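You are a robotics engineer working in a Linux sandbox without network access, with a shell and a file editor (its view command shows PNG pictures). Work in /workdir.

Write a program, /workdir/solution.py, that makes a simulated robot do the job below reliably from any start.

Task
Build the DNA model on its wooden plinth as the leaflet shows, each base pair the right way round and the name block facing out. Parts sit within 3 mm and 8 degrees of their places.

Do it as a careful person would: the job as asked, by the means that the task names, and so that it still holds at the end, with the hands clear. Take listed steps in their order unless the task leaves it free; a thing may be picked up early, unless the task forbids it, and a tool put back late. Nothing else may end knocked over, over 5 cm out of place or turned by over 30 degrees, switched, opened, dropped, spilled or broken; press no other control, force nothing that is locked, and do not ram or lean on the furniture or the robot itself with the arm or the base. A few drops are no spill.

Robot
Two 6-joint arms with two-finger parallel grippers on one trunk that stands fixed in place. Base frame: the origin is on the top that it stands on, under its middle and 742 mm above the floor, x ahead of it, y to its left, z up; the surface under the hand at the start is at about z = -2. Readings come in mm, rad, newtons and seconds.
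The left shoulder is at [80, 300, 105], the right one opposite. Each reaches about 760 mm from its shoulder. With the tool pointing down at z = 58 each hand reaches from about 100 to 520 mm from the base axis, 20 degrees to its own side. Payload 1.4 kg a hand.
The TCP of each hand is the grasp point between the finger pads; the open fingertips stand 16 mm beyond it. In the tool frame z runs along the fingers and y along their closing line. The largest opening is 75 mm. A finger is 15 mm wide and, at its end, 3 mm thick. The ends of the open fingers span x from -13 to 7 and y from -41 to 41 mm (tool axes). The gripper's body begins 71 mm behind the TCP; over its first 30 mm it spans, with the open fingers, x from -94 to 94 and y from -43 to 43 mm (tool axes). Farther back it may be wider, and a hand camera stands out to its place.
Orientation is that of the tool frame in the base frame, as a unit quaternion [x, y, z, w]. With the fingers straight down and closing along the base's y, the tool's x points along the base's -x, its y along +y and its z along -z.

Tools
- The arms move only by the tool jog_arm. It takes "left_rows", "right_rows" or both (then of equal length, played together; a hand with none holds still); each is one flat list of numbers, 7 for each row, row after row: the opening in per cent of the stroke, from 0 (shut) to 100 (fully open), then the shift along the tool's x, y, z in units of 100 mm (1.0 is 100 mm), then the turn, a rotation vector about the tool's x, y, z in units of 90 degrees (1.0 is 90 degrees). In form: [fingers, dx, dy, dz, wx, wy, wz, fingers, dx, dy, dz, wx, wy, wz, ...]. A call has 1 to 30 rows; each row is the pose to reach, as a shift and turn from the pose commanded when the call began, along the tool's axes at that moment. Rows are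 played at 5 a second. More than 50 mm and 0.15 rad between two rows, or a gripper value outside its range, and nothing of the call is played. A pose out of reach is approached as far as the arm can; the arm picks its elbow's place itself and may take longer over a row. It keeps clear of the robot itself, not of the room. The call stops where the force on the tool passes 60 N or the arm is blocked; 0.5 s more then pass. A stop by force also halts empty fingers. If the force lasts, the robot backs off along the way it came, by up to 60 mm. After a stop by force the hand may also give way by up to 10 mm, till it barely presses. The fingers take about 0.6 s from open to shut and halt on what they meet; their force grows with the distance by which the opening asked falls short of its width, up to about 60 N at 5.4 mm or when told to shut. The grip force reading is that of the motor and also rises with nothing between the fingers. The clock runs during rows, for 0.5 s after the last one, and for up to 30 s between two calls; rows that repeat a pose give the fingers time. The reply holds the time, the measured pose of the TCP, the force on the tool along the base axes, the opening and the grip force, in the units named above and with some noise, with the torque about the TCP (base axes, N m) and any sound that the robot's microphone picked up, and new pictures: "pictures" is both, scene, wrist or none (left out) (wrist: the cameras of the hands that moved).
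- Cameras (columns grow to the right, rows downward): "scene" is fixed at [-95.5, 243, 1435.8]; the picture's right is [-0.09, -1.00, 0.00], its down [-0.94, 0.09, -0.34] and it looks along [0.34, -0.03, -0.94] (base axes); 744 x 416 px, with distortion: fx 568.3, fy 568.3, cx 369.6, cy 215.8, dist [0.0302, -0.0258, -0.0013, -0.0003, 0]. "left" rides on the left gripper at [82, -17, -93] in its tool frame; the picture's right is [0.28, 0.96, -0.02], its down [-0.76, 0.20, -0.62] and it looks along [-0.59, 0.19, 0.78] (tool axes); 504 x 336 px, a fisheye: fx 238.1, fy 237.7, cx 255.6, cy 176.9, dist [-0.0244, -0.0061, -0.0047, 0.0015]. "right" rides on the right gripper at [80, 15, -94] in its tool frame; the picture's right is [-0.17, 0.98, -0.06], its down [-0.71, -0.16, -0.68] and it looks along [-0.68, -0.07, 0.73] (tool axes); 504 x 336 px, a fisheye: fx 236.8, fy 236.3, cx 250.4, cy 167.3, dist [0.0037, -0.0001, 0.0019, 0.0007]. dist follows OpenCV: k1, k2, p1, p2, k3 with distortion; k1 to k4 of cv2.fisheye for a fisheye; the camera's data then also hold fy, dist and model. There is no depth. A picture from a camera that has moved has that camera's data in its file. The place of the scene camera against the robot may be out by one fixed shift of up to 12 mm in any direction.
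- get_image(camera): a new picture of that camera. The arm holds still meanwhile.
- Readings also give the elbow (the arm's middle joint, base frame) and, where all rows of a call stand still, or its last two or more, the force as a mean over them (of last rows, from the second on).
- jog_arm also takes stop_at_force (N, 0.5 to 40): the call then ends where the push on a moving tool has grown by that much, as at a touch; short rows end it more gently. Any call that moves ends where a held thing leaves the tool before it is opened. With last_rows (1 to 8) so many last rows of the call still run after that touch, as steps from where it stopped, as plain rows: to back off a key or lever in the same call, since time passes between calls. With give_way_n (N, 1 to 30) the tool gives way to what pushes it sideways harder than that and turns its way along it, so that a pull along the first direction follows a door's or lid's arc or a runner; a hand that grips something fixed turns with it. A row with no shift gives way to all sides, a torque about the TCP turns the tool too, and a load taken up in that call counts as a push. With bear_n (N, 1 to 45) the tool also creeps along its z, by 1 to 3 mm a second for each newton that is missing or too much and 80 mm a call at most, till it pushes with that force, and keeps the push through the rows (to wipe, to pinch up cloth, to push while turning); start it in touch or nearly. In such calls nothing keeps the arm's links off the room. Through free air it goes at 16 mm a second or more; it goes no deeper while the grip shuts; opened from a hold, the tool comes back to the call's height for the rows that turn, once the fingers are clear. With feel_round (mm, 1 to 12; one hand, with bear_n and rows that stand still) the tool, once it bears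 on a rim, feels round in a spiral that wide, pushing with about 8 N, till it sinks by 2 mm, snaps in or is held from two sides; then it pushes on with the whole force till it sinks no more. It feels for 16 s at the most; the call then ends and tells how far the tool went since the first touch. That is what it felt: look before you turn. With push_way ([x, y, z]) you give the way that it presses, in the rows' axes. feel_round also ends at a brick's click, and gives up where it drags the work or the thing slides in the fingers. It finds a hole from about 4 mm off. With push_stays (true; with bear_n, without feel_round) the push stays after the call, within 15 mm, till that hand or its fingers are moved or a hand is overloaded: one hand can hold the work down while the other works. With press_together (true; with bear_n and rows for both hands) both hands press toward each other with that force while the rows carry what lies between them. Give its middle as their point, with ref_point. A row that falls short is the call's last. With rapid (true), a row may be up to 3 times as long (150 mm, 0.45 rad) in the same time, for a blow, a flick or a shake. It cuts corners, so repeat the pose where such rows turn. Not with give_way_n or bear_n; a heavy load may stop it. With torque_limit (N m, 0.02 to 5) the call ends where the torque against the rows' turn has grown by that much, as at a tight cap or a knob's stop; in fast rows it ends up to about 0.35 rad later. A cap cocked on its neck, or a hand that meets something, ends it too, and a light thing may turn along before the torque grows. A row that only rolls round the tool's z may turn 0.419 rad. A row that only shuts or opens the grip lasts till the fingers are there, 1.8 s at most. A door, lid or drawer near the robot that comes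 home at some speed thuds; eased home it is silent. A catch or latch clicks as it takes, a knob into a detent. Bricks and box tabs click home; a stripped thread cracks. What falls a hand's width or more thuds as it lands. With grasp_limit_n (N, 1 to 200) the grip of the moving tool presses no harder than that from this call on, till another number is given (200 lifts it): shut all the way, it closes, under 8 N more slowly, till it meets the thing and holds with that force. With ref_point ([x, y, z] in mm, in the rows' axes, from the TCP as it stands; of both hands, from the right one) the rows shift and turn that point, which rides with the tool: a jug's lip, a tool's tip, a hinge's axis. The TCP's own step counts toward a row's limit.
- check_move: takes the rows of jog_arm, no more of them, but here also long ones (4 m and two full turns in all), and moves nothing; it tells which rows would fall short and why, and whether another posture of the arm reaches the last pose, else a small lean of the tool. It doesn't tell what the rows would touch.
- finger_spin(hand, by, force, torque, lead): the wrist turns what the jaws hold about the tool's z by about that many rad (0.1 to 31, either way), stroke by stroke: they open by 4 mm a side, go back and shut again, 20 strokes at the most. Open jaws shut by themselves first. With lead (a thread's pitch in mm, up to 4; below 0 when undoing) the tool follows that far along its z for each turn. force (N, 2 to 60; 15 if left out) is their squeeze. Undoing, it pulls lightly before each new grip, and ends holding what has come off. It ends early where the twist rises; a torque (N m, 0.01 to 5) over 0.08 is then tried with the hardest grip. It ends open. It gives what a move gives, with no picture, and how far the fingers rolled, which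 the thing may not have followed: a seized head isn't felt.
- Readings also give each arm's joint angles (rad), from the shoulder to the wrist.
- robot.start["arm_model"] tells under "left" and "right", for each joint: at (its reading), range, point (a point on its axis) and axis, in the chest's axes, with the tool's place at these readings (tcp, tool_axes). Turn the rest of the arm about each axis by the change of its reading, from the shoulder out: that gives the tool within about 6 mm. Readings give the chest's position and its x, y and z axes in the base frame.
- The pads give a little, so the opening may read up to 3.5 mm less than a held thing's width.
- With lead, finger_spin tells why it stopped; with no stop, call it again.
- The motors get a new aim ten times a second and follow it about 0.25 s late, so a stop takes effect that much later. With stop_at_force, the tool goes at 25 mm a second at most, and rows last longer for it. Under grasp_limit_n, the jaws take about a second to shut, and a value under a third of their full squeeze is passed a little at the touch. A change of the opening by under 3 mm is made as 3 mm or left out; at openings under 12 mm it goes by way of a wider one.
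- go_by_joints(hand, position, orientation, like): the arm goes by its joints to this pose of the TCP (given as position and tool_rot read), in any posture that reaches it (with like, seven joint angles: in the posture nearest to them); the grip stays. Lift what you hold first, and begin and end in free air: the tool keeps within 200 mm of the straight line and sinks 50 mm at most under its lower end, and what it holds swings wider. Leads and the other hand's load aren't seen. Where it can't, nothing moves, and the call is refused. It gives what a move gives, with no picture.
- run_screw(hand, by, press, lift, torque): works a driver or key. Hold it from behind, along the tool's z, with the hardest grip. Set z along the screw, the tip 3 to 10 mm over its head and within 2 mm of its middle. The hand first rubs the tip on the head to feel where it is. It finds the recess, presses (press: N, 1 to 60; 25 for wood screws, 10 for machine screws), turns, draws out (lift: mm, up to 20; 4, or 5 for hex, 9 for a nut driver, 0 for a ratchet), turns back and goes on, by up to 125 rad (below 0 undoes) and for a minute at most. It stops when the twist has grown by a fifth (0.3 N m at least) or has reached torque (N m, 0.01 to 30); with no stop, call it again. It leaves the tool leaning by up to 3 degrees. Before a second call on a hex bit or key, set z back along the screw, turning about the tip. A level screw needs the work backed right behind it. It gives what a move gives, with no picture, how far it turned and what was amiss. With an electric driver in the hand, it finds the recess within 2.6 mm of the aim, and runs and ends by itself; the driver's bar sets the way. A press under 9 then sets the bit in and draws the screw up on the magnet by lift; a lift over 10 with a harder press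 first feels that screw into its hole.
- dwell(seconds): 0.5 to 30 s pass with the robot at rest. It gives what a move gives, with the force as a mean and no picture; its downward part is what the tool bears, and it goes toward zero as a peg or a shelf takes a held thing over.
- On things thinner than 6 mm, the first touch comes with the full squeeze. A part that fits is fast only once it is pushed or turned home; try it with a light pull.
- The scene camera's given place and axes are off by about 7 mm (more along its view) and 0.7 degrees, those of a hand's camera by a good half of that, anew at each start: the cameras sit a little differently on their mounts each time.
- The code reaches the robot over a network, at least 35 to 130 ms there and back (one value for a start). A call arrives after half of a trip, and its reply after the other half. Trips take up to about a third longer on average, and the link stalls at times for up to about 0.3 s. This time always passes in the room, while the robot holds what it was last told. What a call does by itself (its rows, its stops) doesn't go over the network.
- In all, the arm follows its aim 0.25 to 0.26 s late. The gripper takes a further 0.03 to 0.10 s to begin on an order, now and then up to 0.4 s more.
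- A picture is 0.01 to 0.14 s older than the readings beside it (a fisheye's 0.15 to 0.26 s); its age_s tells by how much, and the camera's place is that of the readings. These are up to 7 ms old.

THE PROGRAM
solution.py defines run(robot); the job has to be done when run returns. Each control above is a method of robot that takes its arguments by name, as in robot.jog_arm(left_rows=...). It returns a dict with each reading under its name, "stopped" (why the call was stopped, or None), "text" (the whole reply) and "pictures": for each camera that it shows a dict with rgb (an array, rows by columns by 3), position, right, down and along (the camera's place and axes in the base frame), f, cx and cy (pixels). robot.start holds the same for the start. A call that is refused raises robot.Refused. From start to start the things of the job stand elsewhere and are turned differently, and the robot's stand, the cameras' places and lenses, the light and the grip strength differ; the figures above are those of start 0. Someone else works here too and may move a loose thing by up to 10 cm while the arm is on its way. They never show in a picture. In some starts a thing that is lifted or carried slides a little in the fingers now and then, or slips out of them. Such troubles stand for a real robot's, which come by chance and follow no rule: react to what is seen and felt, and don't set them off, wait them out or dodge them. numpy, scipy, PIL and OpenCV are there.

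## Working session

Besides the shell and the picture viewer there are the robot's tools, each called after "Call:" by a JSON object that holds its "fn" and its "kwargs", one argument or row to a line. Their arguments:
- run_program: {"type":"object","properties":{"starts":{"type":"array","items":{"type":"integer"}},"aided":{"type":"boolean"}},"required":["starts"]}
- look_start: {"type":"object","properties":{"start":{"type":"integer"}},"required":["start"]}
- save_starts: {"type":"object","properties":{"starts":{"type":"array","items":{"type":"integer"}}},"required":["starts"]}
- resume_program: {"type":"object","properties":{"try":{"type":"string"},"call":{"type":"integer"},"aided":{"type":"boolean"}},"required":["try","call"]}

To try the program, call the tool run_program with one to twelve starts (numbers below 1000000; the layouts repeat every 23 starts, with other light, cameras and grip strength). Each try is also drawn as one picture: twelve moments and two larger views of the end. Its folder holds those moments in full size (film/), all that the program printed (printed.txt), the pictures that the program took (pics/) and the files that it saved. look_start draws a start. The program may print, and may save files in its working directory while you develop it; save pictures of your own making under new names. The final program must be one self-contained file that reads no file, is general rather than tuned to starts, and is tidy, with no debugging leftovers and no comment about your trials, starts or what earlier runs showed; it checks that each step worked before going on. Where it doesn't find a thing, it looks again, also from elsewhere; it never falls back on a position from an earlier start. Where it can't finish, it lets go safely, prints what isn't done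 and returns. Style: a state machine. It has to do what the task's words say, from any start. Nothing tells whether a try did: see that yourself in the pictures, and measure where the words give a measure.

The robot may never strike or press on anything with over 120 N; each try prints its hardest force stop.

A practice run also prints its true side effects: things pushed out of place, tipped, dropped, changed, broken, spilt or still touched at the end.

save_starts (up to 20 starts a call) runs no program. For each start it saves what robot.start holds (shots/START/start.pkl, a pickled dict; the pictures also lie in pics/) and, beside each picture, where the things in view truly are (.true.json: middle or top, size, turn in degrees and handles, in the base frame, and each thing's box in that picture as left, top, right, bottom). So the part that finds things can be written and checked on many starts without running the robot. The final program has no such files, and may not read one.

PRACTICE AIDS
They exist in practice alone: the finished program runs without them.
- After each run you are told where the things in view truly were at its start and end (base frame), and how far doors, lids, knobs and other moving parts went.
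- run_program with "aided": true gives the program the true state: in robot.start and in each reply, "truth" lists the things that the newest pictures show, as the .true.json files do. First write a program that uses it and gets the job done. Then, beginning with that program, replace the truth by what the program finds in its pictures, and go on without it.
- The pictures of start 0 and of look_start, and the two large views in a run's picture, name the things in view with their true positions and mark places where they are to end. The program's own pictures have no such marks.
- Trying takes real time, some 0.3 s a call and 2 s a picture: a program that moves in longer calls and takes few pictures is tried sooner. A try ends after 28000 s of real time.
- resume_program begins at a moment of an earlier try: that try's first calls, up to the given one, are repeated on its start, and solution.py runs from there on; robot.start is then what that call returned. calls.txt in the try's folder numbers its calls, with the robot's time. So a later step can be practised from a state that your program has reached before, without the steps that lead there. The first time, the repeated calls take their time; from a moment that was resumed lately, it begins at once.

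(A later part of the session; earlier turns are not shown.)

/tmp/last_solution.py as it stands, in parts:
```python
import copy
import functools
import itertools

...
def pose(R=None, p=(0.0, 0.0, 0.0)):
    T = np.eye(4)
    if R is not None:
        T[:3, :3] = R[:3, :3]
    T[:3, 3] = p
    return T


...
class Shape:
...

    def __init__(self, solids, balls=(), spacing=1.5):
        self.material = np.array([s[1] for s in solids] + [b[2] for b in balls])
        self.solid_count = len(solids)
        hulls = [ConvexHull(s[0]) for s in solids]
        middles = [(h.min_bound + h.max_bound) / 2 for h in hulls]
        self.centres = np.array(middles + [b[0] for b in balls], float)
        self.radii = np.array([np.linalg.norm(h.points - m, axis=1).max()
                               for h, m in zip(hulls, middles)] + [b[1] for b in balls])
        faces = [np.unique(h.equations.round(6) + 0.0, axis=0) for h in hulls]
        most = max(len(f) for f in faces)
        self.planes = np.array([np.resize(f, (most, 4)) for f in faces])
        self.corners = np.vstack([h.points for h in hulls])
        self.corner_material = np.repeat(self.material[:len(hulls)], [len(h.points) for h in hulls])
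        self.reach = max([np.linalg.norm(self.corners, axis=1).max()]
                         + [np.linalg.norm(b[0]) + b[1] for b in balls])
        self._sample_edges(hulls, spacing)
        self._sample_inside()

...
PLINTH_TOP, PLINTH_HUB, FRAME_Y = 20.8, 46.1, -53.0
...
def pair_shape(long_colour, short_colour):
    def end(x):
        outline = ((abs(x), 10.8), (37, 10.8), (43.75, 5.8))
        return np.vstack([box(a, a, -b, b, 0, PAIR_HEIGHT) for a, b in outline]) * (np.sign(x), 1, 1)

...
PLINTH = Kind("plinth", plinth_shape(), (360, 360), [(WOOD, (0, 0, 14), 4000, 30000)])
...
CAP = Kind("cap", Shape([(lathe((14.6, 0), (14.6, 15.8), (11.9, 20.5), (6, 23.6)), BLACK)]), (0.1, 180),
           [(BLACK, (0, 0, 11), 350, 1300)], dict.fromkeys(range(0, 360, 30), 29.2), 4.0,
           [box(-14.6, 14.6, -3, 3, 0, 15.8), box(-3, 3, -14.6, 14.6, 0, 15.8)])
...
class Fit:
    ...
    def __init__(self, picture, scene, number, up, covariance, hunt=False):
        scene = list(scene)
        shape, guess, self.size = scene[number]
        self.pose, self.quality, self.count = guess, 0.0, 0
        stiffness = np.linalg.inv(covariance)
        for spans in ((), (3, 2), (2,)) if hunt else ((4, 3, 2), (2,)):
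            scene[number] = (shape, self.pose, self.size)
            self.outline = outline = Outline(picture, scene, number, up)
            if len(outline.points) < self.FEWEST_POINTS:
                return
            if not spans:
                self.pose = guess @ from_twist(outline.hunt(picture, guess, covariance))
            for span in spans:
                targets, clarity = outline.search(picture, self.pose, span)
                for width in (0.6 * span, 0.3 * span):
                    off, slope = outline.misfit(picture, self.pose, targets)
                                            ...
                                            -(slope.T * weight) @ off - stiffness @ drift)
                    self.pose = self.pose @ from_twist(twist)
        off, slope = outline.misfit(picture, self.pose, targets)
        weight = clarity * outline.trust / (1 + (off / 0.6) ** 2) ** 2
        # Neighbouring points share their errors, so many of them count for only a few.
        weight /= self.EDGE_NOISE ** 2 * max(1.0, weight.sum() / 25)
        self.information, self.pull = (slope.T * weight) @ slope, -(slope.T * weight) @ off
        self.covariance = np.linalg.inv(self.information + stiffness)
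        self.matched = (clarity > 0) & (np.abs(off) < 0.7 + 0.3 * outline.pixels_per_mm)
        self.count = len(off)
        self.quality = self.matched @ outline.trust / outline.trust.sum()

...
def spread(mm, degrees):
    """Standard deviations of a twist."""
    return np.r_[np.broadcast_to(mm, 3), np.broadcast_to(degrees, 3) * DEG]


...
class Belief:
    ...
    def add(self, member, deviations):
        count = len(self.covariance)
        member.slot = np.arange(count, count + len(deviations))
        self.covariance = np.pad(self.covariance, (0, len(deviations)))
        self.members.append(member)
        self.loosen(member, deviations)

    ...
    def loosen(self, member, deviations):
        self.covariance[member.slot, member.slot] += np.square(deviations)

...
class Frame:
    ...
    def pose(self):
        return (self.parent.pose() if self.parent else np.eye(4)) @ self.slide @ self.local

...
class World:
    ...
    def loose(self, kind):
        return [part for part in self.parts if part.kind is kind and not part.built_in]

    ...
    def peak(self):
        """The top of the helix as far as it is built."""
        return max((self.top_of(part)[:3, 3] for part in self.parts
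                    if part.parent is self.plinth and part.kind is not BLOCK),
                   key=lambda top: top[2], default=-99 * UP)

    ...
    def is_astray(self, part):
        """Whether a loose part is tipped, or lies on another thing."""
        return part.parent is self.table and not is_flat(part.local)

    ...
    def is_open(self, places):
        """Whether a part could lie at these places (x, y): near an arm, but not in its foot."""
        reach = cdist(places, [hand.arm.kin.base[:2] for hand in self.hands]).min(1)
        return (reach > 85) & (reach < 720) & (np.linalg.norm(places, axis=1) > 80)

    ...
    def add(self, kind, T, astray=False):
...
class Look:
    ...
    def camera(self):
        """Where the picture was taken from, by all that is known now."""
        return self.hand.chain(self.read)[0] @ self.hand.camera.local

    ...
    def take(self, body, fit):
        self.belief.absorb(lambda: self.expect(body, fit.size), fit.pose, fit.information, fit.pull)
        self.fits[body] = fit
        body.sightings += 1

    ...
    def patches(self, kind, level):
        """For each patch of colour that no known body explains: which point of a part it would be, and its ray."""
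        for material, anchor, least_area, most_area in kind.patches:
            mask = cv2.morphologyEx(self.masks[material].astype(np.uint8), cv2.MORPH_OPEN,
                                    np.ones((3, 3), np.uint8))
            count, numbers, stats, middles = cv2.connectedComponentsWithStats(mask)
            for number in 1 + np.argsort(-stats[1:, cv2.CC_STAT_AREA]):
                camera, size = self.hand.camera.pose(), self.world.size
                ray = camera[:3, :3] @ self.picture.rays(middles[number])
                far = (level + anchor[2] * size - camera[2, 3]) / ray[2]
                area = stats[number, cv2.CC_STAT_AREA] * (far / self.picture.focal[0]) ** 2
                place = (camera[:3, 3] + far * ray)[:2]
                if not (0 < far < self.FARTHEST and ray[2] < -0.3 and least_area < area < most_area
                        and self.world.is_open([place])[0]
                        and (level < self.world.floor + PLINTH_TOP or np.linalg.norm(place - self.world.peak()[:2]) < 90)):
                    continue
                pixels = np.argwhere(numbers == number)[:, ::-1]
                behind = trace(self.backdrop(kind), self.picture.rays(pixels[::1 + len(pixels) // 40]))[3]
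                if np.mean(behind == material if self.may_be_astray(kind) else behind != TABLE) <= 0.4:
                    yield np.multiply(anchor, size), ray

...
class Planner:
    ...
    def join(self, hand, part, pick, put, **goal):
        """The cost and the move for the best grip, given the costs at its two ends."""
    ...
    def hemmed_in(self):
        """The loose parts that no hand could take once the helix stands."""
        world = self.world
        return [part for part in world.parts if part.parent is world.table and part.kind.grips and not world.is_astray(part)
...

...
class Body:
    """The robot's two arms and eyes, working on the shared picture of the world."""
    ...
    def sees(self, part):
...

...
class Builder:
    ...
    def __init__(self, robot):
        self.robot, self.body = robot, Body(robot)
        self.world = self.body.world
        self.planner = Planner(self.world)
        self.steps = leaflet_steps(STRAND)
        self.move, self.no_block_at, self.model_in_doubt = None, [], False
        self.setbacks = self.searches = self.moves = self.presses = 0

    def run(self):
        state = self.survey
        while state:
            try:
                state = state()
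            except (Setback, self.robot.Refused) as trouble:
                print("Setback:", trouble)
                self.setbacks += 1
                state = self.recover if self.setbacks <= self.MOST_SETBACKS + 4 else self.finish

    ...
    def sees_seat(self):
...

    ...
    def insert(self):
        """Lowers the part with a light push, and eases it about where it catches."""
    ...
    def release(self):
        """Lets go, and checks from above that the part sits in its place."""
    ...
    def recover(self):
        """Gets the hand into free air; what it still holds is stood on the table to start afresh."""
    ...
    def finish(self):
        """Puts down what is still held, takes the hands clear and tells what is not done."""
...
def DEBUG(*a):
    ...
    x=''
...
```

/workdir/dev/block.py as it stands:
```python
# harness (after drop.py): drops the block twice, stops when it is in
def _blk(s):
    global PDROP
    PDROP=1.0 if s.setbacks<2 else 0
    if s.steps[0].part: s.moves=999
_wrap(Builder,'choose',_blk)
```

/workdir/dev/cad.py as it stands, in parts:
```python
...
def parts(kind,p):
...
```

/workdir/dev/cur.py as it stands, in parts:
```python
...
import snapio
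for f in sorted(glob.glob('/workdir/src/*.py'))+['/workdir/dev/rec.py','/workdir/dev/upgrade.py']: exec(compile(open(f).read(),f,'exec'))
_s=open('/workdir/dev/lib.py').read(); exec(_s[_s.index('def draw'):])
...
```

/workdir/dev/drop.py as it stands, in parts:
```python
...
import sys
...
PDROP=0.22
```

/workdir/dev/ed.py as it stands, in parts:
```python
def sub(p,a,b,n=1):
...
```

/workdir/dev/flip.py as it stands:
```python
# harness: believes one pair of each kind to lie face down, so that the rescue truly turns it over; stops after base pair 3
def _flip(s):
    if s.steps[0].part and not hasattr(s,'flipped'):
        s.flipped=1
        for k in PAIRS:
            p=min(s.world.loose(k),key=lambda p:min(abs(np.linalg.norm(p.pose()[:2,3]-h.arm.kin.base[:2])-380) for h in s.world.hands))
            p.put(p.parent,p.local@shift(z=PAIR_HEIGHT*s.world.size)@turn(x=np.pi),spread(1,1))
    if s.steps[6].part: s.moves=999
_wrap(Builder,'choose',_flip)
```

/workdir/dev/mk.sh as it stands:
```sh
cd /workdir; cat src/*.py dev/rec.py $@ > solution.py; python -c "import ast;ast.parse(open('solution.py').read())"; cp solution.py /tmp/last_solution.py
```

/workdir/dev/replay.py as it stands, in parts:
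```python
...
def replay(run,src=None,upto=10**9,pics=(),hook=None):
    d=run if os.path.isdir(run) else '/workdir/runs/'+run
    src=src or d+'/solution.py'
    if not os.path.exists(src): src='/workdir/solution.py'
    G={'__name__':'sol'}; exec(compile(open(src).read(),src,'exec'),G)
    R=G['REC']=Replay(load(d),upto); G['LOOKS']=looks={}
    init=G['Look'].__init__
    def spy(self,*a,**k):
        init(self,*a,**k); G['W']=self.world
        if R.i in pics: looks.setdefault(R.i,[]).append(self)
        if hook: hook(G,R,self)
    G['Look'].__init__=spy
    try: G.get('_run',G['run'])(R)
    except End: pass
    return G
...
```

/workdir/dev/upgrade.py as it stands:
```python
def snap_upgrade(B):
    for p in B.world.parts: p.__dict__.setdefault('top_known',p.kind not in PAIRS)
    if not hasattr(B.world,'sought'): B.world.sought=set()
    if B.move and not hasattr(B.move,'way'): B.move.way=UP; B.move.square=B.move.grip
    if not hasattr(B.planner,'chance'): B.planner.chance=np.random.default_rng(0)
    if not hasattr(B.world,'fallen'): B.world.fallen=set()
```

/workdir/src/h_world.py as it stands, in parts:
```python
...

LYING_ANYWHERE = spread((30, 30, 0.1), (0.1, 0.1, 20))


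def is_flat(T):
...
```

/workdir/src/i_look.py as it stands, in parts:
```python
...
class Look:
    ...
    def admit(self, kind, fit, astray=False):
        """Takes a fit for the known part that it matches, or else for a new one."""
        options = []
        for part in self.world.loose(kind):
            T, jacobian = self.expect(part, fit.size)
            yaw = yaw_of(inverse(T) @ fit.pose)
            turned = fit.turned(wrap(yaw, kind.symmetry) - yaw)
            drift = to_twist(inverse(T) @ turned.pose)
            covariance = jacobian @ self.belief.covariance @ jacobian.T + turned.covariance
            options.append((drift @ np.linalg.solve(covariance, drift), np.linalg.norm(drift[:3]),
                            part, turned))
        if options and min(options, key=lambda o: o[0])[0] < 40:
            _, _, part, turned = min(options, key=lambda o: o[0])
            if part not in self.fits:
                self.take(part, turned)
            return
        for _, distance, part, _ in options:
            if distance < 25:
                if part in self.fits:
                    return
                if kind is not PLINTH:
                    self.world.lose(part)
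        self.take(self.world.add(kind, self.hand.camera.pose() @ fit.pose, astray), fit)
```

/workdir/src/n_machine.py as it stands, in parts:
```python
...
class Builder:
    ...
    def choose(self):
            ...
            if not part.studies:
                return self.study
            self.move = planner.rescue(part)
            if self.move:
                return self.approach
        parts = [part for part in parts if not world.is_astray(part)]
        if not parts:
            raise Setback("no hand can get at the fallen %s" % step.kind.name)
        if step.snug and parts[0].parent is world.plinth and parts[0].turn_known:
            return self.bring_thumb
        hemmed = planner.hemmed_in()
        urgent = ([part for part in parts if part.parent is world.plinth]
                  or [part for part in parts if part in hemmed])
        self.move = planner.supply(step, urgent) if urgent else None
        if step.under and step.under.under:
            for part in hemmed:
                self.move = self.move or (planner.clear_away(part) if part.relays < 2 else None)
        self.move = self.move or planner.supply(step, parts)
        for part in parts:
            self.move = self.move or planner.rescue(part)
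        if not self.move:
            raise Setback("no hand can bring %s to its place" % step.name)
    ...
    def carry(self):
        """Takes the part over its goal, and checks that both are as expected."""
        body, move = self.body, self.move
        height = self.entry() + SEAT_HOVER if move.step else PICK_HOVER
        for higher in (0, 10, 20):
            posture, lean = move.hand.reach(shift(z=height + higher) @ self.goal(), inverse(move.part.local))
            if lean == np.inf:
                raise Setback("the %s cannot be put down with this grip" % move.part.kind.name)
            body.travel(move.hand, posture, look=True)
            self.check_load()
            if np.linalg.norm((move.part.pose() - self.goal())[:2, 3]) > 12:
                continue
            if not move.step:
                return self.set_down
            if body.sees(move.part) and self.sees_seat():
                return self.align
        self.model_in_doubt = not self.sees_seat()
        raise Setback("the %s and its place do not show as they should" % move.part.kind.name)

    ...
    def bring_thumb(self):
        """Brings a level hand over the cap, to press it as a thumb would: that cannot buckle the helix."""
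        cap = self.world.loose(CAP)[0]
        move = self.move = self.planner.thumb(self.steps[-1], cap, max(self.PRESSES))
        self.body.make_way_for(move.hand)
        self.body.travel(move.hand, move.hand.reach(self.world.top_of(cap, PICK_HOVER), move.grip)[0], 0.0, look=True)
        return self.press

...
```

View /workdir/view/a.png

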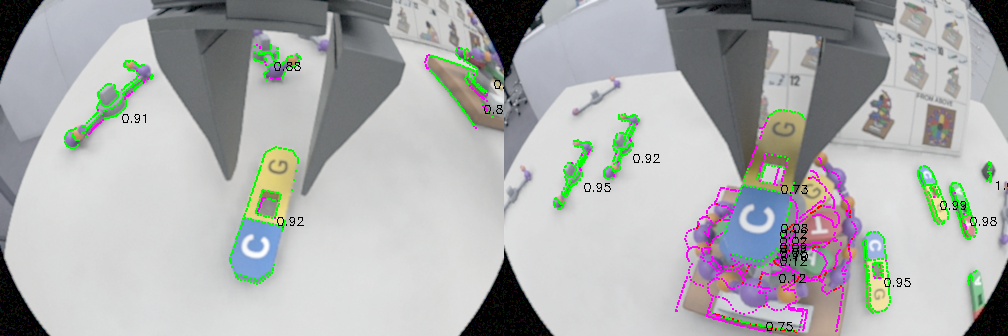

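```bash
cd /workdir && cat dev/ed.py; cat > /tmp/e.py <<'E'
import sys; sys.path.insert(0,'dev')
from ed import *
sub('h_','''LYING_ANYWHERE = spread((30, 30, 0.1), (0.1, 0.1, 20))
''','''LYING_ANYWHERE = spread((30, 30, 0.1), (0.1, 0.1, 20))
NUDGED = spread((4, 4, 0), (0, 0, 2))
''')
sub('i_','''        self.take(self.world.add(kind, self.hand.camera.pose() @ fit.pose, astray), fit)
''','''        self.take(self.world.add(kind, self.hand.camera.pose() @ fit.pose, astray), fit)
        if kind is PLINTH:
            # One view, maybe of a corner only, is too little to build on.
            self.belief.loosen(self.world.plinth, NUDGED)
''')
sub('n_','''            if body.sees(move.part) and self.sees_seat():
                return self.align
''','''            if not self.sees_seat():
                self.world.belief.loosen(self.world.plinth, NUDGED)
            elif body.sees(move.part):
                return self.align
''')
sub('n_','''        if step.snug and parts[0].parent is world.plinth and parts[0].turn_known:
            return self.bring_thumb
        hemmed = planner.hemmed_in()
        urgent = ([part for part in parts if part.parent is world.plinth]
                  or [part for part in parts if part in hemmed])
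''','''        seated = [part for part in parts if part.parent is world.plinth]
        if step.snug and any(part.turn_known for part in seated):
            return self.bring_thumb
        hemmed = planner.hemmed_in()
        urgent = seated or [part for part in parts if part in hemmed]
''')
sub('n_','''        cap = self.world.loose(CAP)[0]
''','''        cap = next(cap for cap in self.world.loose(CAP) if cap.parent is self.world.plinth)
''')
E
python /tmp/e.py; cat src/*.py | grep -v DEBUG | awk 'length>120' ; python -m pyflakes --version; python -m flake8 --version; python -m pycodestyle --version; python -m pylint --version 2>&1 | head -1
```

```text
def sub(p,a,b,n=1):
    p='/workdir/src/'+p if '/' not in p else p
    import glob
    p=glob.glob(p+'*')[0]; s=open(p).read()
    assert s.count(a)>=1,(p,a)
    assert n==0 or s.count(a)==n,(p,a,s.count(a))
    open(p,'w').write(s.replace(a,b))
def between(p,a,b,new):
    import glob
    p=glob.glob('/workdir/src/'+p+'*')[0]; s=open(p).read()
    assert s.count(a)==1,(p,a,s.count(a))
    i=s.index(a); j=s.index(b,i+1) if b else len(s)
    open(p,'w').write(s[:i]+new+s[j:])
                        and (level < self.world.floor + PLINTH_TOP or np.linalg.norm(place - self.world.peak()[:2]) < 90)):
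        return [part for part in world.parts if part.parent is world.table and part.kind.grips and not world.is_astray(part)
python3.13: No module named pylint
python3.13: No module named pyflakes
python3.13: No module named flake8
python3.13: No module named pycodestyle
```

```bash
cd /workdir && cat > /tmp/e.py <<'E'
import sys; sys.path.insert(0,'dev')
from ed import *
sub('a_','''import copy
import functools
''','''"""Builds the DNA model: the name block, nine rungs with their base pairs, and the cap.

The parts are found by fitting solid models to the hand cameras' pictures. One Kalman filter holds their
poses, the kit's size, the table's height and the arms' errors, so that each picture also calibrates the arm
that took it. The state machine, Builder, then goes round this loop once for each step of the leaflet:

    survey -> choose -> approach -> grasp -> carry -> align -> insert -> release -> tick_off -> choose

A part that no hand can bring to its seat in one go is first set down elsewhere. The cap is pressed home after
its release. A state whose check fails raises a Setback, which leads to recover. The last states are inspect
and finish.
"""

import copy
import functools
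''')
sub('i_','''                if not (0 < far < self.FARTHEST and ray[2] < -0.3 and least_area < area < most_area
                        and self.world.is_open([place])[0]
                        and (level < self.world.floor + PLINTH_TOP or np.linalg.norm(place - self.world.peak()[:2]) < 90)):
                    continue
''','''                borne = level < self.world.floor + PLINTH_TOP or np.linalg.norm(place - self.world.peak()[:2]) < 90
                if not (0 < far < self.FARTHEST and ray[2] < -0.3 and least_area < area < most_area
                        and borne and self.world.is_open([place])[0]):
                    continue
''')
sub('i_','count, numbers, stats, middles = cv2','_, numbers, stats, middles = cv2')
sub('l_','''        return [part for part in world.parts if part.parent is world.table and part.kind.grips and not world.is_astray(part)
                and not any(''','''        return [part for part in world.parts
                if part.parent is world.table and part.kind.grips and not world.is_astray(part)
                and not any(''')
sub('n_','''        self.robot, self.body = robot, Body(robot)
        self.world = self.body.world
''','''        # A fit without a solution, or an empty choice of postures, counts as a setback too.
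        self.troubles = (Setback, robot.Refused, ValueError, cv2.error)
        self.body = Body(robot)
        self.world = self.body.world
''')
sub('n_','except (Setback, self.robot.Refused) as trouble:','except self.troubles as trouble:',2)
sub('n_','''                print("Setback:", trouble)
''','''                print("Setback:", trouble)
                DEBUG(traceback.format_exc()) if not isinstance(trouble, Setback) else 0
''')
E
python /tmp/e.py; grep -n "self.robot" src/n_machine.py; grep -n "\.robot" dev/snapio.py dev/upgrade.py dev/drop.py dev/flip.py dev/block.py | head
cat > dev/final.py <<'E'
# builds the final solution.py from src without the debugging lines, and lints it
import glob,ast,re,collections
s=''.join(open(f).read() for f in sorted(glob.glob('/workdir/src/*.py')))
s='\n'.join(l for l in s.split('\n') if 'DEBUG' not in l).rstrip('\n')+'\n'
for a,b in (('self.outline = outline =','outline ='),('self.matched = ','matched = '),('self.matched @','matched @')):
    assert s.count(a)==1,a
    s=s.replace(a,b)
t=ast.parse(s); compile(s,'solution.py','exec')
open('/workdir/solution.py','w').write(s); open('/tmp/last_solution.py','w').write(s)
words=collections.Counter(re.findall(r'[A-Za-z_]\w*',s))
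loads={n.attr for n in ast.walk(t) if isinstance(n,ast.Attribute) and isinstance(n.ctx,ast.Load)}|{n.id for n in ast.walk(t) if isinstance(n,ast.Name) and isinstance(n.ctx,ast.Load)}
for n in ast.walk(t):
    if isinstance(n,(ast.FunctionDef,ast.ClassDef)) and n.name not in loads and n.name not in('__init__',): print('unused def',n.name)
    if isinstance(n,ast.Attribute) and isinstance(n.ctx,ast.Store) and n.attr not in loads: print('unused attr',n.attr,n.lineno)
    if isinstance(n,ast.alias) and (n.asname or n.name) not in loads: print('unused import',n.name)
    if isinstance(n,ast.FunctionDef):
        used={m.id for m in ast.walk(n) if isinstance(m,ast.Name) and isinstance(m.ctx,ast.Load)}
        for v in {m.id for m in ast.walk(n) if isinstance(m,ast.Name) and isinstance(m.ctx,ast.Store)}|{a.arg for a in n.args.args}:
            if v not in used and v not in('_','self'): print('unused local',n.name,v)
for n in t.body:
    if isinstance(n,ast.Assign):
        for m in ast.walk(n):
            if isinstance(m,ast.Name) and isinstance(m.ctx,ast.Store) and m.id not in loads: print('unused global',m.id)
import builtins
known=set(dir(builtins))|{n.id for n in ast.walk(t) if isinstance(n,ast.Name) and isinstance(n.ctx,ast.Store)}|{n.name for n in ast.walk(t) if isinstance(n,(ast.FunctionDef,ast.ClassDef,ast.ExceptHandler))}|{n.asname or n.name for n in ast.walk(t) if isinstance(n,ast.alias)}|{n.arg for n in ast.walk(t) if isinstance(n,ast.arg)}
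print('undefined',{n.id for n in ast.walk(t) if isinstance(n,ast.Name)}-known)
L=s.split('\n'); print(len(L),'lines; long:',[i+1 for i,l in enumerate(L) if len(l)>120],'trailing:',[i+1 for i,l in enumerate(L) if l!=l.rstrip()],'blank3:', s.count('\n\n\n\n'))
E
python dev/final.py
```

```text
undefined set()
2759 lines; long: [] trailing: [] blank3: 0
```

```bash
cd /workdir; sh dev/mk.sh
```

```text
(no output)
```

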